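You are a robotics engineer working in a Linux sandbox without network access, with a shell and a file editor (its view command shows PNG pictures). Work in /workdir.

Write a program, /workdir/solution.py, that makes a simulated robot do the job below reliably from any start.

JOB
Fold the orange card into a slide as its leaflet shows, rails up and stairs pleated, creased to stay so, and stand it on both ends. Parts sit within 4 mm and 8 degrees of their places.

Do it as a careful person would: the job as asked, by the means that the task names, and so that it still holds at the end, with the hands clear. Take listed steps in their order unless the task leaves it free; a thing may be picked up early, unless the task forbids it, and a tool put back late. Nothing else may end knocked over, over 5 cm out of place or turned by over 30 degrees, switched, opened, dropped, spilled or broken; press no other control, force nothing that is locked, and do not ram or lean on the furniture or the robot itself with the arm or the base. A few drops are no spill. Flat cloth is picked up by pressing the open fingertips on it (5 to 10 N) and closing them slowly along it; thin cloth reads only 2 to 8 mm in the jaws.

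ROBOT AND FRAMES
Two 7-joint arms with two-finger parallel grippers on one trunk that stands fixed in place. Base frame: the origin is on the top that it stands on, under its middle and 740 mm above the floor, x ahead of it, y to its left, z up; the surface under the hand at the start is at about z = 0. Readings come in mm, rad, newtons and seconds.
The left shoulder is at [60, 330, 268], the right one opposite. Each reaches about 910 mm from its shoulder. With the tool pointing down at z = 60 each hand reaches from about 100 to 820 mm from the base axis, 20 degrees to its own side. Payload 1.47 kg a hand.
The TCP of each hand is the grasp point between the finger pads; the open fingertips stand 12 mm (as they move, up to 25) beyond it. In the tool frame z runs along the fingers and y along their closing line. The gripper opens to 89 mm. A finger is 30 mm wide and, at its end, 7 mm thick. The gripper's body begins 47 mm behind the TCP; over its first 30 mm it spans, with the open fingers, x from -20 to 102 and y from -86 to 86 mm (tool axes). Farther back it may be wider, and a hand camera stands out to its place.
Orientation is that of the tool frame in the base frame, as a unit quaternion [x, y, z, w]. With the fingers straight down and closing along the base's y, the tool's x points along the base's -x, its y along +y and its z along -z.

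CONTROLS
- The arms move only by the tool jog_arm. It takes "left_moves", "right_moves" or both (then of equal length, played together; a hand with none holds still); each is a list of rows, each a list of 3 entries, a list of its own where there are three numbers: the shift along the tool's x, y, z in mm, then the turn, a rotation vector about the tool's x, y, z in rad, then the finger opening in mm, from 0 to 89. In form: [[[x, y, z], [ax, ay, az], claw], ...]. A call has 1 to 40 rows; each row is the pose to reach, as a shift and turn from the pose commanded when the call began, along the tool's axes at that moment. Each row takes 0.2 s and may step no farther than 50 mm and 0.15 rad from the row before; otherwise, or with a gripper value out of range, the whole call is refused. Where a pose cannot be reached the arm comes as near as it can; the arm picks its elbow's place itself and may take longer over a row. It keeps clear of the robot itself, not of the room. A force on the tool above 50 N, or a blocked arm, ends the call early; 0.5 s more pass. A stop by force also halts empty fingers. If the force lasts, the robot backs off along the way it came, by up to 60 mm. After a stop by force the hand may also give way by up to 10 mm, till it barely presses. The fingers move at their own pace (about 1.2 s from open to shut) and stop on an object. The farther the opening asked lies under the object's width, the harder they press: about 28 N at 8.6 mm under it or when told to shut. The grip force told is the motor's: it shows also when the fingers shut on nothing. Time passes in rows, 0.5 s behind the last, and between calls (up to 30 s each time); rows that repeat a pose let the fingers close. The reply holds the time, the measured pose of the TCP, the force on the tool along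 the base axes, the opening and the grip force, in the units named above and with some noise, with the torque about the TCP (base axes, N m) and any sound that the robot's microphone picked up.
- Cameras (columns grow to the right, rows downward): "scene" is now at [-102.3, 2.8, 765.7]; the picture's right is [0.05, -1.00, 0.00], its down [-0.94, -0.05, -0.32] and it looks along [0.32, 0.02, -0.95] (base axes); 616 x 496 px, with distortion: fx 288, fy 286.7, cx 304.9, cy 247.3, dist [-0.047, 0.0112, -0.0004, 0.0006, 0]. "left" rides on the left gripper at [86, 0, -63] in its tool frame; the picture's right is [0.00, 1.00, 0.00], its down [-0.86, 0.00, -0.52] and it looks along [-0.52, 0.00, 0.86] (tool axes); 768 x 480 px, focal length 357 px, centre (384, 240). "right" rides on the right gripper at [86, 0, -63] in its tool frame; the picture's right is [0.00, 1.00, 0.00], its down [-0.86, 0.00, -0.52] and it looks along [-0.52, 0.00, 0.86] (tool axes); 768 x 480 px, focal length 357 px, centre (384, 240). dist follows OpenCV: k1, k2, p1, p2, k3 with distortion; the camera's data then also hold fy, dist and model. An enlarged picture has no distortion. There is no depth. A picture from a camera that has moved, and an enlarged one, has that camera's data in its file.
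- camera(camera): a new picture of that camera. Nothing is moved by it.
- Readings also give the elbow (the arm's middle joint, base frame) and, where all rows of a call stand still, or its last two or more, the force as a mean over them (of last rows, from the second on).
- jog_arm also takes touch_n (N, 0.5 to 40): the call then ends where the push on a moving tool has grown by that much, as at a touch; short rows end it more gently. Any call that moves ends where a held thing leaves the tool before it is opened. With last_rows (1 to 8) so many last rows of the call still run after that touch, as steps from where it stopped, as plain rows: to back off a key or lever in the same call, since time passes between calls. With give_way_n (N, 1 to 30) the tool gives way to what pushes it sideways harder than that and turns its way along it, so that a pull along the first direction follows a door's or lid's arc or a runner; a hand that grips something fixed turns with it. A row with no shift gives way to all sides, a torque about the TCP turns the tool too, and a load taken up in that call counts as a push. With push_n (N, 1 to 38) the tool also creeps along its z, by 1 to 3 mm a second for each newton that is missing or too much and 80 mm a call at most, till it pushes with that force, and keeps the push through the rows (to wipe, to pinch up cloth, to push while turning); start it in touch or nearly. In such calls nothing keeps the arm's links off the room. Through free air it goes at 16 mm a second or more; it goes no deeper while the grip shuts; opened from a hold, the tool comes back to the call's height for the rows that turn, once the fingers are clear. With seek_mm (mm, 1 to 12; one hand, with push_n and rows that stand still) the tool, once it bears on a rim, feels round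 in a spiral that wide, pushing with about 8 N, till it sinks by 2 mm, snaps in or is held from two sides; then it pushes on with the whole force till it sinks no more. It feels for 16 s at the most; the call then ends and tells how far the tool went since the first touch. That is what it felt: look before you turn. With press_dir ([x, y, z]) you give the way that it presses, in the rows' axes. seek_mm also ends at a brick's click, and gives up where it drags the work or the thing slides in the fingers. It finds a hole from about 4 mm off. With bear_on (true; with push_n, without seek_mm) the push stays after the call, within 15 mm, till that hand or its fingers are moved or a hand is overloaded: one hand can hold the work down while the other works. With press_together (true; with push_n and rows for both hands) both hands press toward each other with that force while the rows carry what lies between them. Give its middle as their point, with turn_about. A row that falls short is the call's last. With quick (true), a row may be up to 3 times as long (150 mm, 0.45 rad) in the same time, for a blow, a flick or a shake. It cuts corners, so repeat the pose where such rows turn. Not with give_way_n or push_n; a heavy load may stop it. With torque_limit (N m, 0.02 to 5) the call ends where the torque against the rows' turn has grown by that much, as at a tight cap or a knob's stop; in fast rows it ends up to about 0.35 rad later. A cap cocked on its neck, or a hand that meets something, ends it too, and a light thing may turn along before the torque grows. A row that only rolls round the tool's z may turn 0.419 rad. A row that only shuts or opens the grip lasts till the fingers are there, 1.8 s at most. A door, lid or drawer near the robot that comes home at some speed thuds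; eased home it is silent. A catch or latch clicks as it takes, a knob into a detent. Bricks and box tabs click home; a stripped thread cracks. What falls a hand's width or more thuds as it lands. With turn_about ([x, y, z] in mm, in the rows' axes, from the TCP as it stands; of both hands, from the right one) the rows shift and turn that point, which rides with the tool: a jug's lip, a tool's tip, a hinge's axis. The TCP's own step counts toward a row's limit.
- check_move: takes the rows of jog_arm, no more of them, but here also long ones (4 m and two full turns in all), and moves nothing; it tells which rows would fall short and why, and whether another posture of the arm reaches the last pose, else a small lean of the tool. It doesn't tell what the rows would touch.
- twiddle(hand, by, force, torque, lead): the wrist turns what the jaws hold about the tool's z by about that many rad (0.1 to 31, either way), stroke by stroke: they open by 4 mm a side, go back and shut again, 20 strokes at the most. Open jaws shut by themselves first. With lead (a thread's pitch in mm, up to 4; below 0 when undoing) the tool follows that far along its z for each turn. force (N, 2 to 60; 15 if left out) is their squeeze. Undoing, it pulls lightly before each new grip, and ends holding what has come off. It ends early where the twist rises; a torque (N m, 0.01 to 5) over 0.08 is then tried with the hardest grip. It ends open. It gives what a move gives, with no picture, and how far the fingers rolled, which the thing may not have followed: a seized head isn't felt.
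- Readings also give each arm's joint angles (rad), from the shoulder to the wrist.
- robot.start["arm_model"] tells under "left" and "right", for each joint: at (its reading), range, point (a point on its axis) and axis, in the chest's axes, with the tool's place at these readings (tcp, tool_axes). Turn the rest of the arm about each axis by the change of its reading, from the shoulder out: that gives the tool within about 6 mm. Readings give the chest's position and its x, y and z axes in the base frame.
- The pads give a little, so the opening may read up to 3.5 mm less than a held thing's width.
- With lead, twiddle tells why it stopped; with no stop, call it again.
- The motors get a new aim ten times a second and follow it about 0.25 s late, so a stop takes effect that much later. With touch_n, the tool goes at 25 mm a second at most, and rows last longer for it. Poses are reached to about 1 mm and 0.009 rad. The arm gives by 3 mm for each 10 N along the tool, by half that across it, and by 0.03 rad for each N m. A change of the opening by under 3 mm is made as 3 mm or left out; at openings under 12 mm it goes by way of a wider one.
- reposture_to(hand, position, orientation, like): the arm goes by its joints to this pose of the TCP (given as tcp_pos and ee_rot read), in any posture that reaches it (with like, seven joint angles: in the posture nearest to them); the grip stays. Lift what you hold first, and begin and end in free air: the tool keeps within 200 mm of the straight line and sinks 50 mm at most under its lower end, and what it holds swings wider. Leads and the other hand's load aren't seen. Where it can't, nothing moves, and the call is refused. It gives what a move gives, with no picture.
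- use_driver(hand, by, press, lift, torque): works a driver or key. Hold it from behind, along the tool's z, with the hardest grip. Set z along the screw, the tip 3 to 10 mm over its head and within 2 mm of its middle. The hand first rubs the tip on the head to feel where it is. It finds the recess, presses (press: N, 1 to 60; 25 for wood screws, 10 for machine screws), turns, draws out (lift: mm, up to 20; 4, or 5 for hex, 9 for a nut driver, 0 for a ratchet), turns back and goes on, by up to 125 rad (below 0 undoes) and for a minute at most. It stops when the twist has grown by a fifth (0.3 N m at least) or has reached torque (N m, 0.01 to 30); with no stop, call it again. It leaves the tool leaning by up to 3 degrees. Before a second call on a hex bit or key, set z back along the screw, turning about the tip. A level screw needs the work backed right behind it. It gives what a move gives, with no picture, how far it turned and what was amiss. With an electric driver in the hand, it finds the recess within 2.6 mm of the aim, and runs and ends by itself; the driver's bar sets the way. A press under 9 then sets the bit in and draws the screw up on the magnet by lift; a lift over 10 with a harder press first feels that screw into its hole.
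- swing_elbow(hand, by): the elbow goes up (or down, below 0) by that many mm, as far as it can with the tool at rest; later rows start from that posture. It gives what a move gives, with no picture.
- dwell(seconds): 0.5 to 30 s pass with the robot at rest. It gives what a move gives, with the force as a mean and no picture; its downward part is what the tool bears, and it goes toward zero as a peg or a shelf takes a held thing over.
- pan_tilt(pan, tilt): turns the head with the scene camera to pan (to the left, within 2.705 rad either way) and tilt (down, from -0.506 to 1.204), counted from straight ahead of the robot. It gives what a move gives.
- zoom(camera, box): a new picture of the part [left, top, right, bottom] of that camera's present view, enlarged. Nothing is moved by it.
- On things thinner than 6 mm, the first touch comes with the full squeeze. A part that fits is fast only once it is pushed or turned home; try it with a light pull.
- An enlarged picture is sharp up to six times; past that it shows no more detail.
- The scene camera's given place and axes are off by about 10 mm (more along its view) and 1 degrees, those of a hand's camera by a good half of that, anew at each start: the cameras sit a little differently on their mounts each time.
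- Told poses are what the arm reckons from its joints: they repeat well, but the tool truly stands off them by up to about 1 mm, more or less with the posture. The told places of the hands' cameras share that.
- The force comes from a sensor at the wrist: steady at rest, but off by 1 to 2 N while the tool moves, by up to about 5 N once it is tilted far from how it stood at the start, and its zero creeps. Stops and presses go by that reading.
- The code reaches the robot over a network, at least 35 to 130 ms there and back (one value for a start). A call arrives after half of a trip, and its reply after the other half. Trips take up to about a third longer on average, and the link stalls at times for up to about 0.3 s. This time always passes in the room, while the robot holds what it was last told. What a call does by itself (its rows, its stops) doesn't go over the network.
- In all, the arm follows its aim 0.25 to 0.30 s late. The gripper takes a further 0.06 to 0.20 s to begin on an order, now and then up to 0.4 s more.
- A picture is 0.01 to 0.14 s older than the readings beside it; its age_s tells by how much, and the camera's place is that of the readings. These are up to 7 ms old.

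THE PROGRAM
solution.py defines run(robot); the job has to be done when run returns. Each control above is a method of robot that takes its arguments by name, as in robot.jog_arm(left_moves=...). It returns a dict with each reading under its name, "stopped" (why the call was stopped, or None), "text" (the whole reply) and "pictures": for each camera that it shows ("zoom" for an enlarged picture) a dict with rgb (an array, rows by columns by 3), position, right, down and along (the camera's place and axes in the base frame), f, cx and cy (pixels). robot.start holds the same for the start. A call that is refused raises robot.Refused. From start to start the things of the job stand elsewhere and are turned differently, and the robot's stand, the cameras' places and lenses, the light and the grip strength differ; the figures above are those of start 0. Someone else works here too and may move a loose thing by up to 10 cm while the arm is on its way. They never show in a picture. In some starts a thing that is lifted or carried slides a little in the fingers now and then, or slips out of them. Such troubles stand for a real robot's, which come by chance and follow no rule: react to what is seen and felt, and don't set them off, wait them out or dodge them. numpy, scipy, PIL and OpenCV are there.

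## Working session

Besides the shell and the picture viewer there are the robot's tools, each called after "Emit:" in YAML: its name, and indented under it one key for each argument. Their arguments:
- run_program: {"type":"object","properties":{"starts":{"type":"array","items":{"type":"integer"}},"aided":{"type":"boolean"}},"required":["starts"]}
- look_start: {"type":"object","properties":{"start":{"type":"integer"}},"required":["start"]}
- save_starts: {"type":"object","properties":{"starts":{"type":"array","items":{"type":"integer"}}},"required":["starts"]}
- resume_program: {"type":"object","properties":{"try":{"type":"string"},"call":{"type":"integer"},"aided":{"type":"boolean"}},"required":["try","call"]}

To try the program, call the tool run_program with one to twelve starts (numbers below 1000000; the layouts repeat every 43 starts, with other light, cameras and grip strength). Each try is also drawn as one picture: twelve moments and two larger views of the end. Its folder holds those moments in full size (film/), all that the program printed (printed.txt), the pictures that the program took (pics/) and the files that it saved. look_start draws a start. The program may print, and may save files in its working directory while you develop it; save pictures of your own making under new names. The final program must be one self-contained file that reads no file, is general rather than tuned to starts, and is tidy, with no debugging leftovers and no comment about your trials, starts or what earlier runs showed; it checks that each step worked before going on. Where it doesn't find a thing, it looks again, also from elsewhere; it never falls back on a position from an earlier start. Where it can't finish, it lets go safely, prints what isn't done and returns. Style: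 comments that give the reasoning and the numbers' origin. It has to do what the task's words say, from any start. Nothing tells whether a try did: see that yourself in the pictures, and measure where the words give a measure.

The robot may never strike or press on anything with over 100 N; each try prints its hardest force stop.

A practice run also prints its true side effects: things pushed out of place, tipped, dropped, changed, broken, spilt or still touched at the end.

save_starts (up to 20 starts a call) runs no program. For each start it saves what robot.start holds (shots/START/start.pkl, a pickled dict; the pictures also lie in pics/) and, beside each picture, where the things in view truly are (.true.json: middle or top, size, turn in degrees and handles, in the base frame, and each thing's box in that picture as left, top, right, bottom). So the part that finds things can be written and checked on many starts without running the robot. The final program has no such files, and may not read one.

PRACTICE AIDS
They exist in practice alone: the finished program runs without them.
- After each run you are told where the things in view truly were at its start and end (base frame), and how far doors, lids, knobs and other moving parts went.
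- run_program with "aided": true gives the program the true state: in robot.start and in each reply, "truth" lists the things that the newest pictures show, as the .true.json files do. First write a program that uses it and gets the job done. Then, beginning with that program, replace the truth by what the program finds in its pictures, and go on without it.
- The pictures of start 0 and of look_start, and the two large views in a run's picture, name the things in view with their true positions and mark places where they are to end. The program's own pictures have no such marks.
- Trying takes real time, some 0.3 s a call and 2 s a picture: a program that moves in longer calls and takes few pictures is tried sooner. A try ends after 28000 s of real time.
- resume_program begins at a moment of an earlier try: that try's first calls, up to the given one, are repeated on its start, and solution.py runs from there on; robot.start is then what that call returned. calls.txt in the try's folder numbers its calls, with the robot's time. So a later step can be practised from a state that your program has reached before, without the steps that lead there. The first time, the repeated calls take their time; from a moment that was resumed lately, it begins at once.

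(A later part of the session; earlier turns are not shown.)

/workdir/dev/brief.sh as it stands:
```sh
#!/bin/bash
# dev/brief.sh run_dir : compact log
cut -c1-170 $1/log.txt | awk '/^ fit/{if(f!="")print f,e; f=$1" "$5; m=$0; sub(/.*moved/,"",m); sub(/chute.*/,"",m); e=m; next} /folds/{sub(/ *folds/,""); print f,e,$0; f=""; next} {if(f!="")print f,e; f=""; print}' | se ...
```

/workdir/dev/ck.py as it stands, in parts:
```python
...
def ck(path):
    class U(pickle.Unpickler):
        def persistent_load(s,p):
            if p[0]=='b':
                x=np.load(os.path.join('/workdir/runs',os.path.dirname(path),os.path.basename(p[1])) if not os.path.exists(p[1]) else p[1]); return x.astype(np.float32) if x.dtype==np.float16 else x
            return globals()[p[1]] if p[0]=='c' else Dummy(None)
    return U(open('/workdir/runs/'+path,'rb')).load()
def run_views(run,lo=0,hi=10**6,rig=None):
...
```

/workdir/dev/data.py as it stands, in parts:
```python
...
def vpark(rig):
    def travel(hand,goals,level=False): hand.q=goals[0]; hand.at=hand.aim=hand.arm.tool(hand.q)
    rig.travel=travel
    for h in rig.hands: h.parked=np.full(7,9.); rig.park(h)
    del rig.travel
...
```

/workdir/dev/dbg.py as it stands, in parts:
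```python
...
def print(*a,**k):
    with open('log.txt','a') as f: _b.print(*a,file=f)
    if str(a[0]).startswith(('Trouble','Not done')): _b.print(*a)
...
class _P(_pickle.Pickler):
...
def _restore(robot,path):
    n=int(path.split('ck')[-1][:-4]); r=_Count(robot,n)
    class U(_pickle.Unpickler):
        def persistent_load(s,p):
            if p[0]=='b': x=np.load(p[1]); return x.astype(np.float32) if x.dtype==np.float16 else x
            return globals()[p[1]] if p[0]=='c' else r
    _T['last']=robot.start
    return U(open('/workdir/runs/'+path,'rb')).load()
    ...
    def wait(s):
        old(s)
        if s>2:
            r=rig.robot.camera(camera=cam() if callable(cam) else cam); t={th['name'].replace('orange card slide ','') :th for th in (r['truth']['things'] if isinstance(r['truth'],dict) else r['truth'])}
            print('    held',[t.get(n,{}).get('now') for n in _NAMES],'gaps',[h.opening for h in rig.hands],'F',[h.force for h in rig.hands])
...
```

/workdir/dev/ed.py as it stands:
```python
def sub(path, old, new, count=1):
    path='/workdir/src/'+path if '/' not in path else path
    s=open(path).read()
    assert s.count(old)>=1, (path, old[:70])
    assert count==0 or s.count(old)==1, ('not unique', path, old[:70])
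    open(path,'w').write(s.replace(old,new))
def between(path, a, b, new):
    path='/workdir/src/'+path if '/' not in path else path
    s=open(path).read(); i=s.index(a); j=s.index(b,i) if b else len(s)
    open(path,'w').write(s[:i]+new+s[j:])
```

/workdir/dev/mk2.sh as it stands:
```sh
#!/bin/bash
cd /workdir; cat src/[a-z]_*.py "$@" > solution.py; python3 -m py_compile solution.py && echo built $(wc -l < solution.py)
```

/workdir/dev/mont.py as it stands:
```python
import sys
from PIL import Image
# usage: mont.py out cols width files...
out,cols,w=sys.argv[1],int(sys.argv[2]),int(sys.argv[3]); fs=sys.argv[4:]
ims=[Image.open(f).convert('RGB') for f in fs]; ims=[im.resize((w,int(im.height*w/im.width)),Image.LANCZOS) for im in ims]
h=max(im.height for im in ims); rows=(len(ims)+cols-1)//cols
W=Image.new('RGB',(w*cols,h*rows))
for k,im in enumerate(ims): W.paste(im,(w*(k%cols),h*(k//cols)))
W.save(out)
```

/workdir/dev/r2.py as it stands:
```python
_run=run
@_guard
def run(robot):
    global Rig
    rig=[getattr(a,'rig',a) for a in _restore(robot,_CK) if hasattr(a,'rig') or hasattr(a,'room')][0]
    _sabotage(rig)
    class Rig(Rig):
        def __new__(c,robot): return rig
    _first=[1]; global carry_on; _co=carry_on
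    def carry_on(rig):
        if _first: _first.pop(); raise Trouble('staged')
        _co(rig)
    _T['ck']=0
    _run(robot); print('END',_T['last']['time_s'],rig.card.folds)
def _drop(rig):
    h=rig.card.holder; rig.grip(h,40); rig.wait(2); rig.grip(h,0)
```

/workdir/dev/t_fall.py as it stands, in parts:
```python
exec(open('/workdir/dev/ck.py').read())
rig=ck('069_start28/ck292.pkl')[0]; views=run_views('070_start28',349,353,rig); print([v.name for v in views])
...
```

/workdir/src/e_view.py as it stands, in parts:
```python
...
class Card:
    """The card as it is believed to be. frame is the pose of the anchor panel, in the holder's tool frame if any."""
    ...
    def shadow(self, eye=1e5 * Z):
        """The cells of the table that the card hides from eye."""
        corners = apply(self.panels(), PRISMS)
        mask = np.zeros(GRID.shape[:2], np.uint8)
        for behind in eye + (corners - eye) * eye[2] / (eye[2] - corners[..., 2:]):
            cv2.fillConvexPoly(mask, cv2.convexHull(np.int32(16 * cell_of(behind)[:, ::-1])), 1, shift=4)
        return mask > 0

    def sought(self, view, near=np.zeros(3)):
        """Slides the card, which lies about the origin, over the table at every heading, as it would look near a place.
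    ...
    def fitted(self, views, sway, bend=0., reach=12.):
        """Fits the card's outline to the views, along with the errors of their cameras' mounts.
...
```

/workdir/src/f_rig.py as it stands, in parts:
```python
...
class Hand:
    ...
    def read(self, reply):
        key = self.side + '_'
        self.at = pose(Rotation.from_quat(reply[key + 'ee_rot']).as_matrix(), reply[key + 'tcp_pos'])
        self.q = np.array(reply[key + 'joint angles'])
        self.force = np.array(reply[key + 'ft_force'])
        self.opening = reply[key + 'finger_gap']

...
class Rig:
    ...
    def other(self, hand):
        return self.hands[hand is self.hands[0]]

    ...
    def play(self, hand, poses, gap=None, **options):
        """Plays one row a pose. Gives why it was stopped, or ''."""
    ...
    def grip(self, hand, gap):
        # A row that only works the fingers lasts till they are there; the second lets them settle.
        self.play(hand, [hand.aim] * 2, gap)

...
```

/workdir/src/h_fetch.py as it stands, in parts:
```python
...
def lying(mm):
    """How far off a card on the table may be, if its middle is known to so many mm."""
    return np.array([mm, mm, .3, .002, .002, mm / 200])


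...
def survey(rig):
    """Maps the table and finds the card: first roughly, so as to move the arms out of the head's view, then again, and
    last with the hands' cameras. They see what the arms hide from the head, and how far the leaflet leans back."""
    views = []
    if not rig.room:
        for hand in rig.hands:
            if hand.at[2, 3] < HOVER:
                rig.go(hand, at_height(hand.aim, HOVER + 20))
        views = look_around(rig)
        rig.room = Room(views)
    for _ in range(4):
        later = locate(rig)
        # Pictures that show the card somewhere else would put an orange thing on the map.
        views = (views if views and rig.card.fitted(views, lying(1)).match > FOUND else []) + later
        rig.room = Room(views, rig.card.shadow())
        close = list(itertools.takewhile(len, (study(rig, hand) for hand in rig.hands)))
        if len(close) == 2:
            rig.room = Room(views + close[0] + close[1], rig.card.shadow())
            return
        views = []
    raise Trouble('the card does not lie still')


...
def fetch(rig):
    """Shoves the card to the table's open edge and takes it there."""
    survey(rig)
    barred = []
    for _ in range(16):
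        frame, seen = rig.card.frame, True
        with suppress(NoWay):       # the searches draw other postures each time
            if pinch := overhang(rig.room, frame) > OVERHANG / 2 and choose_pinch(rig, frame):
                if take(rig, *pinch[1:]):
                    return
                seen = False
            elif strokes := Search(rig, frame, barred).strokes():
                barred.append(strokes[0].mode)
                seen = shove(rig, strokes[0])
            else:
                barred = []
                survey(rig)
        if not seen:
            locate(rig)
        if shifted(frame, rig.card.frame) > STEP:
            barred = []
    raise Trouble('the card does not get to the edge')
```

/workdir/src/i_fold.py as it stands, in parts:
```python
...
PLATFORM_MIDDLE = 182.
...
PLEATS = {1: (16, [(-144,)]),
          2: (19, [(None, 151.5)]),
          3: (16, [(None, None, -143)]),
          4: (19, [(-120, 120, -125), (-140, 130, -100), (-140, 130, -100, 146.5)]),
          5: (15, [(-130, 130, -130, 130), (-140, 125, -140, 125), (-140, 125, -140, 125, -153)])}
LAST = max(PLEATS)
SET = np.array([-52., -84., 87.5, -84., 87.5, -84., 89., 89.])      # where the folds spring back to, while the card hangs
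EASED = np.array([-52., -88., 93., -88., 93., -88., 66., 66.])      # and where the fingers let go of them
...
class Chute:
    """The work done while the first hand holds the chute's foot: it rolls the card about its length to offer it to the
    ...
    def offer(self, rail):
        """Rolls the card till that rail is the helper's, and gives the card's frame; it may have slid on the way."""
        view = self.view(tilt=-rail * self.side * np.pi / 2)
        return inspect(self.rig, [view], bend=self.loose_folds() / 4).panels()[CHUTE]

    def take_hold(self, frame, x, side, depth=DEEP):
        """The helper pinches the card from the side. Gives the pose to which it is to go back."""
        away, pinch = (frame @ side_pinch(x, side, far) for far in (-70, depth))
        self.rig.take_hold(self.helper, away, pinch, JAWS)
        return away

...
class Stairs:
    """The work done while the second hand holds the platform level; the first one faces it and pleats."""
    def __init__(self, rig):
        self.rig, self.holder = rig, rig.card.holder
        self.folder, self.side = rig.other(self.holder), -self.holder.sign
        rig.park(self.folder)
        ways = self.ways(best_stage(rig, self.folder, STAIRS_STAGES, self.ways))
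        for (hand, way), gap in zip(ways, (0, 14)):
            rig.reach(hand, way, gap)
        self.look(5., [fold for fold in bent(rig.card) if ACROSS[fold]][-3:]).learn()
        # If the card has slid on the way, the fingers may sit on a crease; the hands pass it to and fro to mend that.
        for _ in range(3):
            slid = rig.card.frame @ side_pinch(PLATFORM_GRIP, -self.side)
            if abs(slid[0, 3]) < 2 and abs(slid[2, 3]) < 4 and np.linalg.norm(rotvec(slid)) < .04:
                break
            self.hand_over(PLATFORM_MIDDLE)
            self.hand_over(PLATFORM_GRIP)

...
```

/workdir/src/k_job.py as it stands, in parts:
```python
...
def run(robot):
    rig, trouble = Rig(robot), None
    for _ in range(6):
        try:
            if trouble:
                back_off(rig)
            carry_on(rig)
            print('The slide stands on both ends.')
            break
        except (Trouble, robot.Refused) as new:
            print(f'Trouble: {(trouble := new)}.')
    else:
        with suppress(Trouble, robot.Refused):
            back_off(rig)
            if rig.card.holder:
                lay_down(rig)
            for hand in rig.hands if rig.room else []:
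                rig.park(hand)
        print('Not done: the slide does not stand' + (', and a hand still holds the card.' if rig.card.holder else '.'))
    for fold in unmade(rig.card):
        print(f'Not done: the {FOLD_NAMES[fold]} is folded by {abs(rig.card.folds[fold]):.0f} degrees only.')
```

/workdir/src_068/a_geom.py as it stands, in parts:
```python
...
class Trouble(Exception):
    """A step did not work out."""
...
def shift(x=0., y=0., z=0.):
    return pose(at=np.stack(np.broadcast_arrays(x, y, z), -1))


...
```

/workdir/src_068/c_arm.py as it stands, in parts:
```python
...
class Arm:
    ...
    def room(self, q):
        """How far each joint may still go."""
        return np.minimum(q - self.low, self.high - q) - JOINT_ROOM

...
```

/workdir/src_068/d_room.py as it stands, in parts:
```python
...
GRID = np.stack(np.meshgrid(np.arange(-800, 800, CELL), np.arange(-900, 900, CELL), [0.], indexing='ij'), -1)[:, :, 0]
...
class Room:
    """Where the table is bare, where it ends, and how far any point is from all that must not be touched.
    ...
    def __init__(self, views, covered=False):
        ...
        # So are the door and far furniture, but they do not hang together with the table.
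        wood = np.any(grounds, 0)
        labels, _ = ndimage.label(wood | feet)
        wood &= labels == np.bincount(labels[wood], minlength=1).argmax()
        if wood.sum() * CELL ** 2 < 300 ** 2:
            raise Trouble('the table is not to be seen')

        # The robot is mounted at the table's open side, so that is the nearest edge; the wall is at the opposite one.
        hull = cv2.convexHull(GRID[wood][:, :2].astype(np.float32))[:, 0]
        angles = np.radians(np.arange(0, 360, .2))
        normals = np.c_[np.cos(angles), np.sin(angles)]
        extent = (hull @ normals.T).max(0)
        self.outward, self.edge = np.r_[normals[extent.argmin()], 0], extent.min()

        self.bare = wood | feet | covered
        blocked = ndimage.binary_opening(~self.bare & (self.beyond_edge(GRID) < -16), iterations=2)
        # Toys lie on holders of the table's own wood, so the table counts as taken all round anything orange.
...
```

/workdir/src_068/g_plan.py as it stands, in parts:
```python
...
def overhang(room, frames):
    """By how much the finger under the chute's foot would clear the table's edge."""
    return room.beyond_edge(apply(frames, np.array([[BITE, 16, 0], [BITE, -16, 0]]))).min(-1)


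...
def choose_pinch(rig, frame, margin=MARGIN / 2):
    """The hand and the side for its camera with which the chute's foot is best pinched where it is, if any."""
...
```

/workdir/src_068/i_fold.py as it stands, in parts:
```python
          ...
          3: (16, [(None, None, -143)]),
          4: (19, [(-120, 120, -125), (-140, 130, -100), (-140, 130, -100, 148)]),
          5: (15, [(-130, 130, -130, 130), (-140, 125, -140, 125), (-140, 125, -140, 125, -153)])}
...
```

Emit:
resume_program:
  try: "069_start28"
  call: 292
  aided: true

```text
start 28: the program ran to its end; ended at 800 s after 104 calls; force stops 0; side effects: none; picture: runs/071_start28/film.png
truly, at the start (base frame, mm): orange card slide middle [131.0, 54.0, 1.0], turned 81.0 degrees; slide leaflet middle [440.0, 43.0, 133.0], turned -78.0 degrees; orange card slide bottom riser middle [170.0, 301.0, 1.0], turned to -0.0 degrees (shut -94.0, open 0.0); orange card slide lower tread middle [166.0, 274.0, 1.0], turned to -0.0 degrees (shut 94.0, open 0.0); orange card slide middle riser middle [162.0, 246.0, 1.0], turned to -0.0 degrees (shut -94.0, open 0.0)
truly, at the end (base frame, mm): orange card slide middle [72.0, -212.0, 45.0], turned -12.0 degrees; water chute middle [438.0, -667.0, 48.0], turned -90.0 degrees; beaded lane line middle [375.0, -675.0, 23.0], turned -90.0 degrees; wooden parts holder middle [410.0, -675.0, 44.0], turned -90.0 degrees
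truly, parts that move: orange card slide bottom riser turns from -94 (shut) to 0 (open) degrees: -0 at the start, -140 to -0 on the way, -83.5 at the end; orange card slide lower tread turns from 94 (shut) to 0 (open) degrees: -0 at the start, -0 to 99.6 on the way, 87.1 at the end; orange card slide middle riser turns from -94 (shut) to 0 (open) degrees: -0 at the start, -140 to -0 on the way, -82.5 at the end; orange card slide platform turns from -42 (shut) to 0 (open) degrees: -49.6 at the start, -50.9 to -40 on the way, -41.2 at the end; orange card slide top riser turns from -94 (shut) to 0 (open) degrees: -86.3 at the start, -140 to -71 on the way, -82 at the end; orange card slide upper tread turns from 94 (shut) to 0 (open) degrees: 89.6 at the start, 87.6 to 137.8 on the way, 89 at the end; orange card slide near rail turns from 92 (shut) to 0 (open) degrees: 87.1 at the start, 87 to 87.1 on the way, 87 at the end; orange card slide far rail turns from 92 (shut) to 0 (open) degrees: 88.7 at the start, 88.7 to 88.9 on the way, 88.7 at the end
Trouble: staged.
```

```bash
cd /workdir; dev/brief.sh $(ls -d runs/* | tail -1) | cut -c1-150 | tail -50
```

```text
Trouble: staged.
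> back_off [] t625 call 295
> pick_up [] t629 call 298
> locate [] t629 call 298
fit1 0.38 [ 9.2 -11.6 -8.7] [11.3 -1.4 9.5] [-50.3 -86.2 88.9 -83.7 87.7 -83.5 86.7 90.9] true [-49.2, -86.2, 89.1, -84.5, 86.8, -83.2, 88.7, 87.1]
fit2 0.36 [ 6.3 11.1 -16.8] [-11.5 -1.2 -9.4] [-49.1 -86.2 88.9 -83.7 87.7 -83.5 86.7 90.9] true [-49.2, -86.2, 89.1, -84.5, 86.8, -83.2, 88.7, 87.1]
fit3 0.40 [ 1.8 -7. 4.1] [-1.5 2.4 2.9] [-44.4 -85.4 88.9 -83.7 87.7 -83.5 86.7 90.9] true [-49.2, -86.2, 89.1, -84.5, 86.8, -83.2, 88.7, 87.1]
fit4 0.73 [ 6.2 -4.1 -9.3] [-2. -1.3 -0.1] [-47.7 -81.1 93.3 -80.2 87. -84.7 86.7 90.9] true [-49.2, -86.2, 89.1, -84.5, 86.8, -83.2, 88.7, 87.1]
fit5 0.38 [ 9.2 -11.6 -8.7] [11.3 -1.4 9.5] [-50.3 -86.2 88.9 -83.7 87.7 -83.5 86.7 90.9] true [-49.2, -86.2, 89.1, -84.5, 86.8, -83.2, 88.7, 87.1]
fit6 0.36 [ 7.2 12.9 -12.7] [-11.4 -0.9 -9.5] [-49.3 -86.2 88.9 -83.7 87.7 -83.5 86.7 90.9] true [-49.2, -86.2, 89.1, -84.5, 86.8, -83.2, 88.7, 87.1]
fit7 0.37 [16.5 2.1 11.2] [-1.7 3.4 -2.4] [-43.9 -86.3 88.9 -83.7 87.7 -83.5 86.7 90.9] true [-49.2, -86.2, 89.1, -84.5, 86.8, -83.2, 88.7, 87.1]
fit8 0.73 [ 7.3 -0.5 -9.5] [-2. -1.2 -0.2] [-47.6 -81.1 93.2 -80.3 87. -84.7 86.7 90.9] true [-49.2, -86.2, 89.1, -84.5, 86.8, -83.2, 88.7, 87.1]
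fit9 0.37 [ 11.5 -12.6 -5.9] [11.2 -1.2 9.6] [-50.3 -86.2 88.9 -83.7 87.7 -83.5 86.7 90.9] true [-49.2, -86.2, 89.1, -84.5, 86.8, -83.2, 88.7, 87.1]
fit10 0.36 [ 7.2 12.9 -12.7] [-11.4 -0.9 -9.5] [-49.3 -86.2 88.9 -83.7 87.7 -83.5 86.7 90.9] true [-49.2, -86.2, 89.1, -84.5, 86.8, -83.2, 88.7, 87.1]
fit11 0.40 [ 0.7 -2.4 1.4] [0.9 3. 0.2] [-43.5 -85.6 88.9 -83.7 87.7 -83.5 86.7 90.9] true [-49.2, -86.2, 89.1, -84.5, 86.8, -83.2, 88.7, 87.1]
fit12 0.51 [-0.1 -7.9 1.7] [4.9 2.2 2.6] [-49.8 -88.9 87.7 -83.7 87.7 -83.5 86.7 90.9] true [-49.2, -86.2, 89.1, -84.5, 86.8, -83.2, 88.7, 87.1]
fit13 0.76 [-8. 1.6 1.6] [-0.4 -1.7 1.6] [-47. -82.2 92.7 -81.6 86.3 -84.3 86.7 90.9] true [-42.0, -82.0, 87.6, -82.5, 86.8, -83.2, 88.9, 87.1]
fit14 0.82 [-0.3 -0.3 -6.3] [ 0.4 -1.9 -0. ] [-44.5 -82.6 91.5 -82.6 85.9 -83.3 86.7 90.9] true [-42.0, -82.0, 87.6, -82.5, 86.8, -83.2, 88.9, 87.1]
> __init__  t675 call 321
fit15 1.00 [-1.5 2.2 -1.1] [-0.2 -0.4 -0.2] [-44. -72.6 89.2 -81.8 85. -81.8 86.7 90.9] true [-44.4, -71.0, 87.6, -82.2, 86.7, -83.2, 88.7, 87.1]
> hand_over [182.0] t692 call 333
fit16 0.99 [ 0. -0.3 -1.1] [ 0.1 -0.3 0. ] [-44.1 -71.2 87.4 -81.9 86.3 -82.1 86.7 90.9] true [-44.4, -71.1, 87.6, -82.2, 86.7, -83.2, 88.7, 87.1]
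> hand_over [177.5] t700 call 340
fit17 1.00 [-0.1 -0.6 -1.4] [ 0.1 -0.5 0.1] [-44. -71.5 87. -81.4 86.4 -82.1 86.7 90.9] true [-44.4, -71.1, 87.6, -82.2, 86.7, -83.2, 88.7, 87.1]
> pleat [5] t709 call 347
fit18 0.99 [-0.2 -0.3 0.9] [-0.2 0.3 -0. ] [-44.3 -86.3 89.8 -84. 86.4 -83. 86.7 90.9] true [-44.4, -86.4, 89.6, -84.5, 87.3, -83.6, 88.7, 87.1]
> hand_over [182.0] t744 call 357
fit19 0.99 [ 0.6 0.2 -0.8] [ 0. -0.2 -0.1] [-44.2 -86.4 89.1 -83.6 86.4 -82.9 86.7 90.9] true [-44.4, -86.3, 89.6, -84.5, 87.3, -83.6, 88.7, 87.1]
> stand [] t763 call 368
fit20 1.00 [ 0.4 0.3 -0.3] [ 0.2 -0.1 -0.3] [-44.3 -85. 89. -82.9 86.2 -82.9 86.7 90.9] true [-44.6, -84.5, 89.0, -83.8, 87.1, -83.5, 88.7, 87.0]
fit21 1.00 [ 0. -0.4 -0.3] [ 0.1 -0.1 0.1] [-44.2 -84.9 88.7 -82.8 86. -83. 86.7 90.9] true [-44.6, -84.5, 89.0, -83.8, 87.1, -83.5, 88.7, 87.0]
fit22 0.99 [0. 0. 0.] [0. 0. 0.] [-41.3 -83.7 88.7 -82.3 86. -83. 86.7 90.9] true [-41.6, -83.3, 89.0, -83.2, 87.1, -83.5, 88.7, 87.0]
fit23 1.00 [0. 0. 0.] [0. 0. 0.] [-41.4 -83.7 88.7 -82.3 86. -83. 86.7 90.9] true [-41.6, -83.3, 89.0, -83.2, 87.1, -83.5, 88.7, 87.0]
fit24 0.98 [0. 0. 0.] [0. 0. 0.] [-40.8 -83. 88.7 -82.1 86. -83. 86.7 90.9] true [-41.2, -82.7, 89.0, -82.9, 87.1, -83.5, 88.7, 87.0]
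fit25 0.99 [ 0.3 -1.1 0.2] [0.4 0.4 0. ] [-40.7 -82. 88.4 -81.4 86. -83.3 86.7 90.9] true [-41.2, -82.0, 89.0, -82.5, 87.1, -83.5, 88.7, 87.0]
The slide stands on both ends.
END 799.9 [-40.7 -82. 88.4 -81.4 86. -83.3 86.7 90.9]
```

```bash
cd /workdir; d=runs/071_start28; grep -A1 'fit1[234] ' $d/log.txt | grep fit | cut -c1-160; sed -n 14,26p $d/calls.txt | cut -c1-60 | tr '\n' ';'; python3 dev/mont.py /tmp/m.png 2 600 $d/fit13.jpg $d/fit14.jpg
```

```text
 fit12 t639 n3 match 0.51 moved [-0.1 -7.9  1.7] [4.9 2.2 2.6] chute err [ 4.7 33.9  0.5] end err [ -40.4 -177.7    6.2]
 fit13 t666 n1 match 0.76 moved [-8.   1.6  1.6] [-0.4 -1.7  1.6] chute err [-0.2  2.3 -0.3] end err [-0.4 -0.6 -0.8]
 fit14 t668 n2 match 0.82 moved [-0.3 -0.3 -6.3] [ 0.4 -1.9 -0. ] chute err [-0.3  1.4 -0.8] end err [-0.5 -0.5 -0.9]
14 22.1 s reposture_to;15 23.5 s reposture_to;16 25.0 s reposture_to;17 26.3 s reposture_to;18 28.3 s pan_tilt;19 28.4 s camera;20 31.3 s pan_tilt;21 31.4 s camera;22 33.4 s pan_tilt;23 33.5 s camera;24 37.8 s camera;25 38.9 s jog_arm;26 41.1 s reposture_to;
```

View /tmp/m.png

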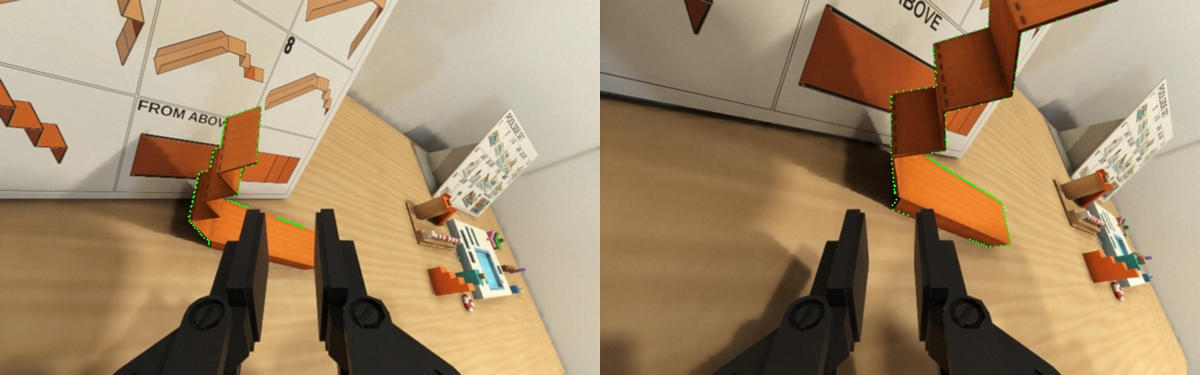

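```bash
cd /workdir
cat > dev/r4.py <<'E'
_CK='069_start28/ck152.pkl'
def _sabotage(rig):
    ch=_restore(rig.robot.real,_CK)[0]; h=rig.other(rig.card.holder)
    ch.rig=rig; ch.holder=rig.card.holder; ch.helper=h
    fr=ch.offer(-1); ch.take_hold(fr,PLATFORM_MIDDLE,-1)
    def fail(self): raise Trouble('staged platform')
    Chute.bend_platform=fail
E
dev/mk2.sh dev/dbg.py dev/r2.py dev/r4.py
```

```text
built 1965
```

Emit:
resume_program:
  try: "069_start28"
  call: 152

```text
start 28: the program ran to its end; ended at 646 s after 222 calls; force stops 0; side effects: none; picture: runs/072_start28/film.png
truly, at the start (base frame, mm): orange card slide middle [131.0, 54.0, 1.0], turned 81.0 degrees; slide leaflet middle [440.0, 43.0, 133.0], turned -78.0 degrees; orange card slide bottom riser middle [170.0, 301.0, 1.0], turned to -0.0 degrees (shut -94.0, open 0.0); orange card slide lower tread middle [166.0, 274.0, 1.0], turned to -0.0 degrees (shut 94.0, open 0.0); orange card slide middle riser middle [162.0, 246.0, 1.0], turned to -0.0 degrees (shut -94.0, open 0.0)
truly, at the end (base frame, mm): orange card slide middle [-28.0, -227.0, 1.0], turned 7.0 degrees; water chute middle [438.0, -667.0, 48.0], turned -90.0 degrees; beaded lane line middle [375.0, -675.0, 23.0], turned -90.0 degrees; wooden parts holder middle [410.0, -675.0, 44.0], turned -90.0 degrees
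truly, parts that move: orange card slide bottom riser turns from -94 (shut) to 0 (open) degrees: -0 at the start, -0 to -0 on the way, -0 at the end; orange card slide lower tread turns from 94 (shut) to 0 (open) degrees: -0 at the start, -0.3 to -0 on the way, -0.3 at the end; orange card slide middle riser turns from -94 (shut) to 0 (open) degrees: -0 at the start, -0.8 to -0 on the way, -0.8 at the end; orange card slide upper tread turns from 94 (shut) to 0 (open) degrees: -0 at the start, -0.1 to -0 on the way, -0.1 at the end; orange card slide top riser turns from -94 (shut) to 0 (open) degrees: -0 at the start, -0.2 to 0.4 on the way, 0.4 at the end; orange card slide platform turns from -42 (shut) to 0 (open) degrees: -0 at the start, -1.2 to 0.2 on the way, 0.2 at the end; orange card slide near rail turns from 92 (shut) to 0 (open) degrees: 0 at the start, -0.2 to 148.6 on the way, 88.5 at the end; orange card slide far rail turns from 92 (shut) to 0 (open) degrees: 0 at the start, -1.5 to 149 on the way, 88.6 at the end
Trouble: staged.
Trouble: staged platform.
Trouble: staged platform.
Trouble: staged platform.
Trouble: staged platform.
Trouble: staged platform.
Not done: the slide does not stand.
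Not done: the platform is folded by 0 degrees only.
Not done: the top riser is folded by 0 degrees only.
Not done: the upper tread is folded by 0 degrees only.
Not done: the middle riser is folded by 0 degrees only.
Not done: the lower tread is folded by 0 degrees only.
Not done: the bottom riser is folded by 0 degrees only.
```

```bash
cd /workdir; dev/brief.sh $(ls -d runs/* | tail -1) | cut -c1-130 | tail -50
```

```text
fit1 0.96 [ 0.4 -0.5 0.3] [-0.4 0.2 0.5] [-0.5 -0.2 -0.1 -0.1 -0.1 -0.1 0.1 65.7] true 
Trouble: staged.
> back_off [] t268 call 158
> __init__  t272 call 161
fit2 0.98 [-1.2 2.4 0.2] [ 0.3 -0.2 -0.8] [-0.3 0.1 -0. -0.1 -0.2 -0.2 0.3 65.1] true 
> crease_rail [-1] t315 call 188
fit3 0.95 [ 0.6 -1.8 0.3] [-0.3 0.2 0.7] [-0.3 0. -0. -0.1 -0.1 -0.2 0.3 64.6] true 
fit4 0.96 [ 0.3 0.5 -0.6] [ 0.3 -0.1 -0.3] [-0.1 0. -0. 0.1 -0. -0.2 0.2 91.1] true 
> start_rail [1] t358 call 204
fit5 0.99 [-0.4 1.3 -0.5] [-0.5 -0.3 -0.2] [-0.1 0. -0.1 0. -0. -0.2 0.2 90.6] true 
> crease_rail [1] t398 call 220
fit6 1.00 [-0.1 1.3 -0.5] [-0.6 -0.2 -0.4] [-0.2 0. -0.1 0. -0. -0.2 65.7 90.2] true 
fit7 0.98 [-0.1 -0.6 0.4] [0.5 0.3 0.1] [-0.3 -0. -0. 0.2 0.1 -0.2 87.8 92.5] true 
Trouble: staged platform.
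> back_off [] t441 call 236
> __init__  t443 call 238
fit8 0.98 [-0.5 0.1 0.2] [ 0.2 -0. -0.1] [-0.3 -0. -0.1 0.1 -0. -0.2 87.5 90.1] true 
Trouble: staged platform.
> back_off [] t484 call 265
> __init__  t486 call 267
fit9 0.98 [-0.2 0. -0.1] [ 0. -0.1 0. ] [-0.3 0. -0.1 0. -0. -0.2 87.5 89.6] true 
Trouble: staged platform.
> back_off [] t523 call 292
> __init__  t525 call 294
fit10 0.99 [0.1 0.2 0.3] [ 0.1 0. -0. ] [-0.4 0. -0.1 0. 0. -0.2 87.8 89.9] true 
Trouble: staged platform.
> back_off [] t562 call 320
> __init__  t565 call 322
fit11 0.99 [ 0.3 -0.5 -0.5] [ 0.1 -0. 0.3] [-0.3 0.1 -0.1 -0.1 -0.1 -0.2 87.6 89.8] true 
Trouble: staged platform.
> back_off [] t603 call 348
> lay_down [] t606 call 350
Not done: the slide does not stand.
Not done: the platform is folded by 0 degrees only.
Not done: the top riser is folded by 0 degrees only.
Not done: the upper tread is folded by 0 degrees only.
Not done: the middle riser is folded by 0 degrees only.
Not done: the lower tread is folded by 0 degrees only.
Not done: the bottom riser is folded by 0 degrees only.
END 646.5 [-0.3 0.1 -0.1 -0.1 -0.1 -0.2 87.6 89.8]
```

```bash
cd /workdir; grep '^> __init__' runs/069_start28/log.txt | sed 's/.*\] //'; cat > dev/r4.py <<'E'
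_CK='069_start28/ck211.pkl'
def _sabotage(rig): _drop(rig)
E
dev/mk2.sh dev/dbg.py dev/r2.py dev/r4.py; ls runs/069_start28 | grep ck | tr '\n' ' '
```

```text
t166 call 103
t422 call 211
built 1960
ck0.pkl ck103.pkl ck136.pkl ck152.pkl ck168.pkl ck184.pkl ck200.pkl ck211.pkl ck229.pkl ck23.pkl ck239.pkl ck249.pkl ck259.pkl ck270.pkl ck281.pkl ck292.pkl ck43.pkl ck66.pkl ck8.pkl ck90.pkl 
```

```bash
cd /workdir; sed -i 's/ck211/ck229/' dev/r4.py; dev/mk2.sh dev/dbg.py dev/r2.py dev/r4.py
```

```text
built 1960
```

Emit:
resume_program:
  try: "069_start28"
  call: 229
  aided: true

```text
start 28: the program ran to its end; ended at 732 s after 138 calls; force stops 0; side effects: none; picture: runs/073_start28/film.png
truly, at the start (base frame, mm): orange card slide middle [131.0, 54.0, 1.0], turned 81.0 degrees; slide leaflet middle [440.0, 43.0, 133.0], turned -78.0 degrees; orange card slide bottom riser middle [170.0, 301.0, 1.0], turned to -0.0 degrees (shut -94.0, open 0.0); orange card slide lower tread middle [166.0, 274.0, 1.0], turned to -0.0 degrees (shut 94.0, open 0.0); orange card slide middle riser middle [162.0, 246.0, 1.0], turned to -0.0 degrees (shut -94.0, open 0.0)
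truly, at the end (base frame, mm): orange card slide middle [334.0, -345.0, 46.0], turned 174.0 degrees; water chute middle [438.0, -667.0, 48.0], turned -90.0 degrees; orange card slide far rail middle [336.0, -369.0, 54.0], turned to 88.6 degrees (shut 92.0, open 0.0); beaded lane line middle [375.0, -675.0, 23.0], turned -90.0 degrees; wooden parts holder middle [410.0, -675.0, 44.0], turned -90.0 degrees
truly, parts that move: orange card slide bottom riser turns from -94 (shut) to 0 (open) degrees: -0 at the start, -140 to 0.2 on the way, -83.3 at the end; orange card slide lower tread turns from 94 (shut) to 0 (open) degrees: -0 at the start, -0.3 to 145.5 on the way, 85.4 at the end; orange card slide middle riser turns from -94 (shut) to 0 (open) degrees: -0 at the start, -140 to 0.5 on the way, -83 at the end; orange card slide far rail turns from 92 (shut) to 0 (open) degrees: -0 at the start, -1.1 to 148.7 on the way, 88.6 at the end; orange card slide near rail turns from 92 (shut) to 0 (open) degrees: 65.5 at the start, 65.5 to 146.3 on the way, 87 at the end; orange card slide platform turns from -42 (shut) to 0 (open) degrees: -0.6 at the start, -81.6 to -0 on the way, -41.7 at the end; orange card slide top riser turns from -94 (shut) to 0 (open) degrees: -0.2 at the start, -140 to 0.6 on the way, -82.6 at the end; orange card slide upper tread turns from 94 (shut) to 0 (open) degrees: -0 at the start, -3.6 to 152.1 on the way, 86.3 at the end
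Trouble: staged.
```

```bash
cd /workdir; dev/brief.sh $(ls -d runs/* | tail -1) | cut -c1-140 | grep -v '^fit[0-9]* 0\.[0-5]' | head -30
```

```text
Trouble: staged.
> back_off [] t447 call 232
> __init__  t452 call 235
fit1 0.94 [-3. 16.7 -0.3] [ 0.9 -0.1 -5.1] [-46.9 0.8 -0.7 0.3 0.7 -0. 86.7 90.9] true [-48.4, 0.1, 0.1, 0.0, -0.0, -0.0, 88.7, 87.1]
> hand_over [182.0] t464 call 246
fit2 0.93 [ 0.3 8.8 -0.8] [ 0.5 -0.3 -2.5] [-47.9 -0.6 1.4 -0.1 0.7 -0. 86.7 90.9] true [-48.0, 0.1, 0.1, 0.0, -0.0, -0.0, 88.7, 87.1]
> hand_over [177.5] t472 call 253
fit3 0.96 [0.3 2.3 1. ] [ 0.6 0.2 -1. ] [-48.4 0.8 -0.3 -0. 0.7 -0. 86.7 90.9] true [-47.9, 0.1, 0.1, 0.0, -0.0, -0.0, 88.7, 87.1]
> pleat [np.int64(1)] t480 call 260
fit4 0.99 [ 1. 1. -1.3] [-0.3 -0.3 -1.3] [-44. -83.6 -0. -0.1 0.2 -0. 86.7 90.9] true [-44.0, -84.1, 0.4, 0.1, -0.0, -0.0, 88.7, 87.1]
> pleat [np.int64(2)] t511 call 270
fit5 0.97 [-0. 0.1 -0.5] [ 0.2 -0.2 0. ] [-43.4 -84.8 86.3 -0.2 0.3 -0.1 86.7 90.9] true [-44.0, -84.3, 86.0, 0.1, -0.0, -0.0, 88.7, 87.1]
> pleat [np.int64(2), np.float64(2.0765877441016065)] t542 call 280
fit6 0.96 [ 0. -0.1 -0.6] [-0.1 -0.2 -0. ] [-43.2 -84. 86.2 -0.3 0.4 -0.1 86.7 90.9] true [-44.0, -83.2, 86.0, -0.3, -0.0, -0.0, 88.7, 87.1]
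> pleat [np.int64(3)] t570 call 290
fit7 0.99 [ 0.2 0.8 -0.5] [-0.1 -0.1 -0.3] [-43.3 -84.4 85.7 -84.1 0.2 0.1 86.7 90.9] true [-44.0, -83.9, 85.6, -83.8, -0.1, -0.0, 88.6, 87.
> pleat [np.int64(4)] t602 call 300
fit8 0.94 [-0.3 -0.1 -0.3] [ 0.1 -0.1 0. ] [-43.2 -85.7 86.7 -83.4 85.7 0.1 86.7 90.9] true [-44.0, -85.3, 87.2, -83.5, 85.5, -0.0, 88.6, 87
> pleat [np.int64(5)] t636 call 311
fit9 0.98 [ 0.4 0.2 -0.1] [-0.1 0.1 -0.1] [-43.2 -86.9 87.9 -84.6 84.5 -82.1 86.7 90.9] true [-44.0, -86.3, 87.4, -84.5, 85.8, -83.5, 88.6, 
> hand_over [182.0] t672 call 322
fit10 1.00 [-0.1 -0.1 -0.9] [ 0.1 -0.3 0.3] [-43.7 -86.7 87.1 -83.7 85.1 -83.7 86.7 90.9] true [-44.1, -86.2, 87.4, -84.5, 85.7, -83.5, 88.6
> stand [] t691 call 333
 refused reposture_to it found no way there; nothing moved
 refused reposture_to it found no way there; nothing moved
 refused reposture_to it found no way there; nothing moved
 refused reposture_to it found no way there; nothing moved
fit11 0.97 [ 0.3 0.9 -0.3] [-0.2 -0.1 0.2] [-44.8 -84.6 86.7 -84. 84.4 -83.7 86.7 90.9] true [-45.2, -84.3, 86.3, -83.7, 85.4, -83.4, 88.6, 
fit12 0.96 [-0.6 0.1 0.1] [-0. 0. -0.] [-44.9 -84.2 86.1 -83.5 84.4 -83.7 86.7 90.9] true [-45.2, -84.3, 86.3, -83.7, 85.4, -83.4, 88.6, 87.
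fit13 0.94 [0. 0. 0.] [0. 0. 0.] [-41.7 -83.3 86.1 -83.4 84.4 -83.7 86.7 90.9] true [-42.1, -83.4, 86.3, -83.6, 85.4, -83.4, 88.6, 87.0]
```

```bash
cd /workdir; python3 - <<'E'
import sys; sys.path.insert(0,'/workdir/dev')
from ed import *
sub('i_fold.py',"(None, 151.5)","(None, 152.5)")
sub('i_fold.py',"(-140, 130, -100, 146.5)","(-140, 130, -100, 148)")
sub('i_fold.py',"SET = np.array([-52., -84., 87.5, -84., 87.5, -84., 89., 89.])  ","SET = np.array([-52., -84., 88., -84., 88., -84., 89., 89.])    ")
E
sed -i 's/rig.grip(h,40)/rig.grip(h,89); rig.play(h,[h.aim@shift(z=-25)])/' dev/r2.py; sed -i 's/ck229/ck103/' dev/r4.py; dev/mk2.sh dev/dbg.py dev/r2.py dev/r4.py
```

```text
built 1960
```

Emit:
resume_program:
  try: "069_start28"
  call: 103
  aided: true

```text
start 28: the program ran to its end; ended at 691 s after 234 calls; force stops 0; side effects: none; picture: runs/074_start28/film.png
truly, at the start (base frame, mm): orange card slide middle [131.0, 54.0, 1.0], turned 81.0 degrees; slide leaflet middle [440.0, 43.0, 133.0], turned -78.0 degrees; orange card slide bottom riser middle [170.0, 301.0, 1.0], turned to -0.0 degrees (shut -94.0, open 0.0); orange card slide lower tread middle [166.0, 274.0, 1.0], turned to -0.0 degrees (shut 94.0, open 0.0); orange card slide middle riser middle [162.0, 246.0, 1.0], turned to -0.0 degrees (shut -94.0, open 0.0)
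truly, at the end (base frame, mm): orange card slide middle [78.0, -138.0, 48.0], turned 41.0 degrees; water chute middle [438.0, -667.0, 48.0], turned -90.0 degrees; beaded lane line middle [375.0, -675.0, 23.0], turned -90.0 degrees; wooden parts holder middle [410.0, -675.0, 44.0], turned -90.0 degrees
truly, parts that move: orange card slide bottom riser turns from -94 (shut) to 0 (open) degrees: -0 at the start, -140 to 0.2 on the way, -83.4 at the end; orange card slide lower tread turns from 94 (shut) to 0 (open) degrees: -0 at the start, -0.1 to 150.1 on the way, 88.1 at the end; orange card slide middle riser turns from -94 (shut) to 0 (open) degrees: -0 at the start, -140 to 1.5 on the way, -83.2 at the end; orange card slide upper tread turns from 94 (shut) to 0 (open) degrees: -0 at the start, -3.2 to 153.9 on the way, 88.5 at the end; orange card slide top riser turns from -94 (shut) to 0 (open) degrees: -0 at the start, -140 to 0.9 on the way, -82.9 at the end; orange card slide platform turns from -42 (shut) to 0 (open) degrees: -0 at the start, -84.7 to 1.4 on the way, -47.3 at the end; orange card slide near rail turns from 92 (shut) to 0 (open) degrees: 0 at the start, 0 to 146.4 on the way, 87.2 at the end; orange card slide far rail turns from 92 (shut) to 0 (open) degrees: 0 at the start, -1.3 to 148.4 on the way, 88.4 at the end
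Trouble: staged.
```

```bash
cd /workdir; dev/brief.sh $(ls -d runs/* | tail -1) | cut -c1-140 | grep -v '^fit' | head -30
```

```text
Trouble: staged.
> back_off [] t174 call 107
> __init__  t176 call 109
 refused reposture_to it found no way there; nothing moved
> start_rail [-1] t228 call 142
> crease_rail [-1] t268 call 158
> start_rail [1] t312 call 174
> crease_rail [1] t351 call 190
> bend_platform [] t394 call 206
> __init__  t431 call 217
> hand_over [182.0] t456 call 235
> hand_over [177.5] t464 call 242
> pleat [np.int64(1)] t472 call 249
> pleat [np.int64(2)] t503 call 259
> pleat [np.int64(3)] t534 call 269
> pleat [np.int64(4)] t566 call 279
> pleat [np.int64(5)] t600 call 290
> hand_over [182.0] t642 call 301
> stand [] t660 call 312
The slide stands on both ends.
END 690.9 [-46.7 -83.6 88.5 -83.6 87.4 -83.2 87.3 90.3]
```

```bash
cd /workdir; cat > dev/r4.py <<'E'
_CK='069_start28/ck103.pkl'
def _drop(rig):
    h=rig.card.holder; rig.grip(h,89); rig.play(h,[h.aim@shift(z=-45),h.aim@shift(z=-90)]); rig.wait(1); rig.grip(h,0)
def _sabotage(rig):
    _drop(rig)
    old=Stairs.pleat_all; once=[1]
    def pa(self):
        if once: once.pop(); _drop(rig); raise Trouble('staged 2')
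        old(self)
    Stairs.pleat_all=pa
E
dev/mk2.sh dev/dbg.py dev/r2.py dev/r4.py
```

```text
built 1968
```

Emit:
resume_program:
  try: "069_start28"
  call: 103
  aided: true

```text
start 28: the program ran to its end; ended at 8352 s after 5386 calls; force stops 0; side effects: none; picture: runs/075_start28/film.png
truly, at the start (base frame, mm): orange card slide middle [131.0, 54.0, 1.0], turned 81.0 degrees; slide leaflet middle [440.0, 43.0, 133.0], turned -78.0 degrees; orange card slide bottom riser middle [170.0, 301.0, 1.0], turned to -0.0 degrees (shut -94.0, open 0.0); orange card slide lower tread middle [166.0, 274.0, 1.0], turned to -0.0 degrees (shut 94.0, open 0.0); orange card slide middle riser middle [162.0, 246.0, 1.0], turned to -0.0 degrees (shut -94.0, open 0.0)
truly, at the end (base frame, mm): orange card slide middle [-85.0, -206.0, 1.0], turned 41.0 degrees; water chute middle [438.0, -667.0, 48.0], turned -90.0 degrees; beaded lane line middle [375.0, -675.0, 23.0], turned -90.0 degrees; slide tower middle [275.0, -680.0, 41.0], turned -90.0 degrees; wooden parts holder middle [410.0, -675.0, 44.0], turned -90.0 degrees; tower staircase middle [275.0, -600.0, 35.0], turned -90.0 degrees; wire ladder middle [283.0, -755.0, 24.0], turned -90.0 degrees; striped lifebuoy middle [225.0, -745.0, 7.0], turned -90.0 degrees
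truly, parts that move: orange card slide bottom riser turns from -94 (shut) to 0 (open) degrees: -0 at the start, -0 to 0.2 on the way, 0.2 at the end; orange card slide lower tread turns from 94 (shut) to 0 (open) degrees: -0 at the start, -0 to 0.8 on the way, 0.8 at the end; orange card slide middle riser turns from -94 (shut) to 0 (open) degrees: -0 at the start, -0 to 1.2 on the way, 1.1 at the end; orange card slide far rail turns from 92 (shut) to 0 (open) degrees: -0 at the start, -0 to -0 on the way, -0 at the end; orange card slide near rail turns from 92 (shut) to 0 (open) degrees: 0.1 at the start, 0.1 to 0.1 on the way, 0.1 at the end; orange card slide platform turns from -42 (shut) to 0 (open) degrees: 0 at the start, 0 to 1.4 on the way, 0.1 at the end; orange card slide top riser turns from -94 (shut) to 0 (open) degrees: -0 at the start, -0 to 0.9 on the way, 0.3 at the end; orange card slide upper tread turns from 94 (shut) to 0 (open) degrees: -0 at the start, -0 to 1 on the way, 0.7 at the end
Trouble: staged.
Trouble: the card does not get to the edge.
Trouble: the card does not get to the edge.
Trouble: the card does not get to the edge.
Trouble: the card does not get to the edge.
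Trouble: the card does not get to the edge.
Not done: the slide does not stand.
Not done: the platform is folded by 0 degrees only.
Not done: the top riser is folded by 0 degrees only.
Not done: the upper tread is folded by 0 degrees only.
Not done: the middle riser is folded by 0 degrees only.
Not done: the lower tread is folded by 0 degrees only.
Not done: the bottom riser is folded by 0 degrees only.
Not done: the left rail is folded by 0 degrees only.
Not done: the right rail is folded by 0 degrees only.
```

```bash
cd /workdir; dev/brief.sh $(ls -d runs/* | tail -1) | cut -c1-140 | grep -v '^fit' | head -40
```

```text
Trouble: staged.
> back_off [] t173 call 107
> survey [] t176 call 110
> locate [] t176 call 110
> study ['left'] t205 call 127
> study ['right'] t255 call 157
 plan cpu 3
> survey [] t293 call 187
> locate [] t293 call 187
> study ['left'] t309 call 193
> study ['right'] t354 call 222
 plan cpu 0
> survey [] t386 call 247
> locate [] t386 call 247
> study ['left'] t399 call 253
> study ['right'] t444 call 281
 plan cpu 3
> survey [] t482 call 309
> locate [] t482 call 309
> study ['left'] t498 call 315
> study ['right'] t548 call 346
 plan cpu 2
> survey [] t578 call 369
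> locate [] t578 call 369
> study ['left'] t592 call 375
> study ['right'] t638 call 403
 plan cpu 3
> survey [] t677 call 432
> locate [] t677 call 432
> study ['left'] t692 call 438
> study ['right'] t739 call 468
 plan cpu 2
> survey [] t770 call 493
> locate [] t770 call 493
> study ['left'] t784 call 499
> study ['right'] t832 call 532
 plan cpu 3
> survey [] t869 call 562
> locate [] t869 call 562
> study ['left'] t884 call 568
```

```bash
cd /workdir; d=runs/075_start28; grep -m3 -A0 '^ fit' $d/log.txt | cut -c1-170; ls $d | grep -c fit; python3 dev/mont.py /tmp/m.png 2 600 $d/fit03.jpg $d/fit06.jpg; du -sh runs; df -h /workdir | tail -1
```

```text
 fit1 t205 n3 match 0.96 moved [-8.   3.2 -0. ] [-0.  -0.  -0.9] chute err [ 1.4  0.5 -0.1] end err [ 1.8 -0.1 -4.1]
 fit2 t205 n3 match 0.96 moved [-5.3  6.1 -0. ] [-0.  -0.  -0.9] chute err [ 1.4  0.5 -0.1] end err [ 1.8 -0.1 -4.1]
--
 fit3 t255 n1 match 0.98 moved [-0.1 -0.1 -0. ] [-0.  0.  0.] chute err [ 1.4  0.4 -0.1] end err [ 1.7 -0.2 -4.1]
681
3.6G	runs
/dev/vda        252G  5.2G   77G   7% /
```

View /tmp/m.png

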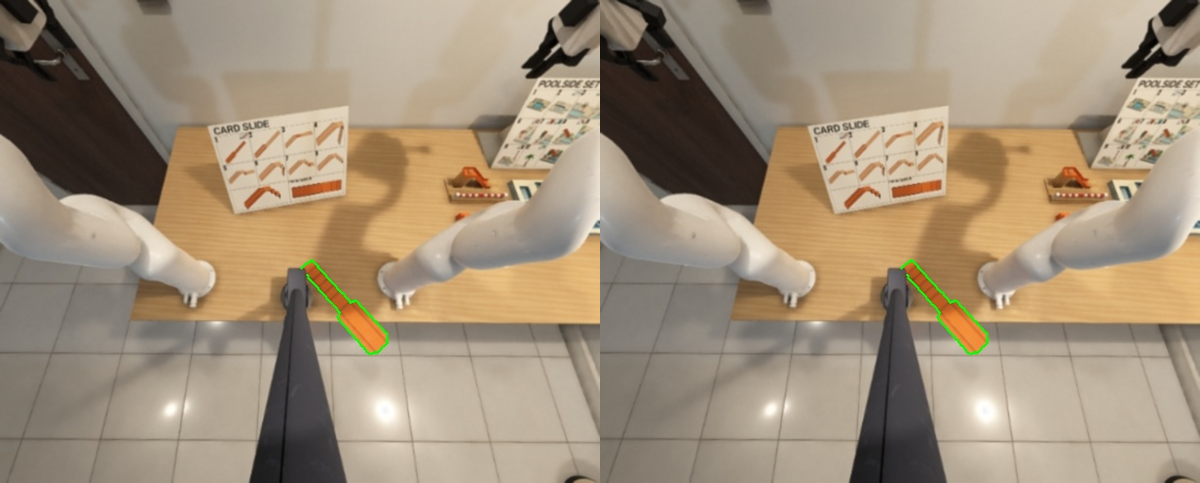

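```bash
cd /workdir; cat > /tmp/t.py <<'E'
exec(open('/workdir/dev/ck.py').read())
rig=ck('069_start28/ck103.pkl')[1]; print('first edge',rig.room.outward,rig.room.edge)
views=[v for v in run_views('075_start28',0,10**6,None) ] if 0 else None
fs=sorted(glob.glob('/workdir/runs/075_start28/pics/*scene.json'),key=lambda f:int(os.path.basename(f).split('_')[0]))[:3]
ks=[int(os.path.basename(f).split('_')[0]) for f in fs]; views=run_views('075_start28',ks[0],ks[-1],rig)
g,s=Card(shift(-172,0,.9)).sought(views[-1]); c=g.fitted(views,lying(12),reach=20); rig.card=c; vpark(rig)
rig.room=Room(views,c.shadow()); print(s,c.match,rig.room.outward,rig.room.edge,overhang(rig.room,c.frame),choose_pinch(rig,c.frame))
E
OMP_NUM_THREADS=1 timeout 200 python3 /tmp/t.py
python3 - <<'E'
import sys; sys.path.insert(0,'/workdir/dev')
from ed import *
sub('d_room.py',"hull = cv2.convexHull(GRID[wood][:, :2]","hull = cv2.convexHull(GRID[wood & ~covered][:, :2]")
sub('h_fetch.py','''            else:
                barred = []
                survey(rig)
''','''            else:
                break
''')
sub('h_fetch.py',"for _ in range(16):","for _ in range(10):")
sub('h_fetch.py',"    for _ in range(4):\n        later","    for _ in range(3):\n        later")
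sub('k_job.py',"for _ in range(6):","for _ in range(5):")
E
OMP_NUM_THREADS=1 timeout 200 python3 /tmp/t.py; rm -rf runs/075_start28/pics runs/075_start28/big* runs/075_start28/ck*
```

```text
first edge [-1.    0.01  0.  ] 71.54482311933116
0.717435 0.9566326530612245 [-0.99  0.13  0.  ] 131.16504082616956 -47.373710203839025 None
first edge [-1.    0.01  0.  ] 71.54482311933116
0.717435 0.9566326530612245 [-1.    0.01  0.  ] 71.5168980781393 43.45118591128286 (np.float64(50.772026448188484), <__main__.Hand object at 0x7fdd8fd15a90>, 1)
```

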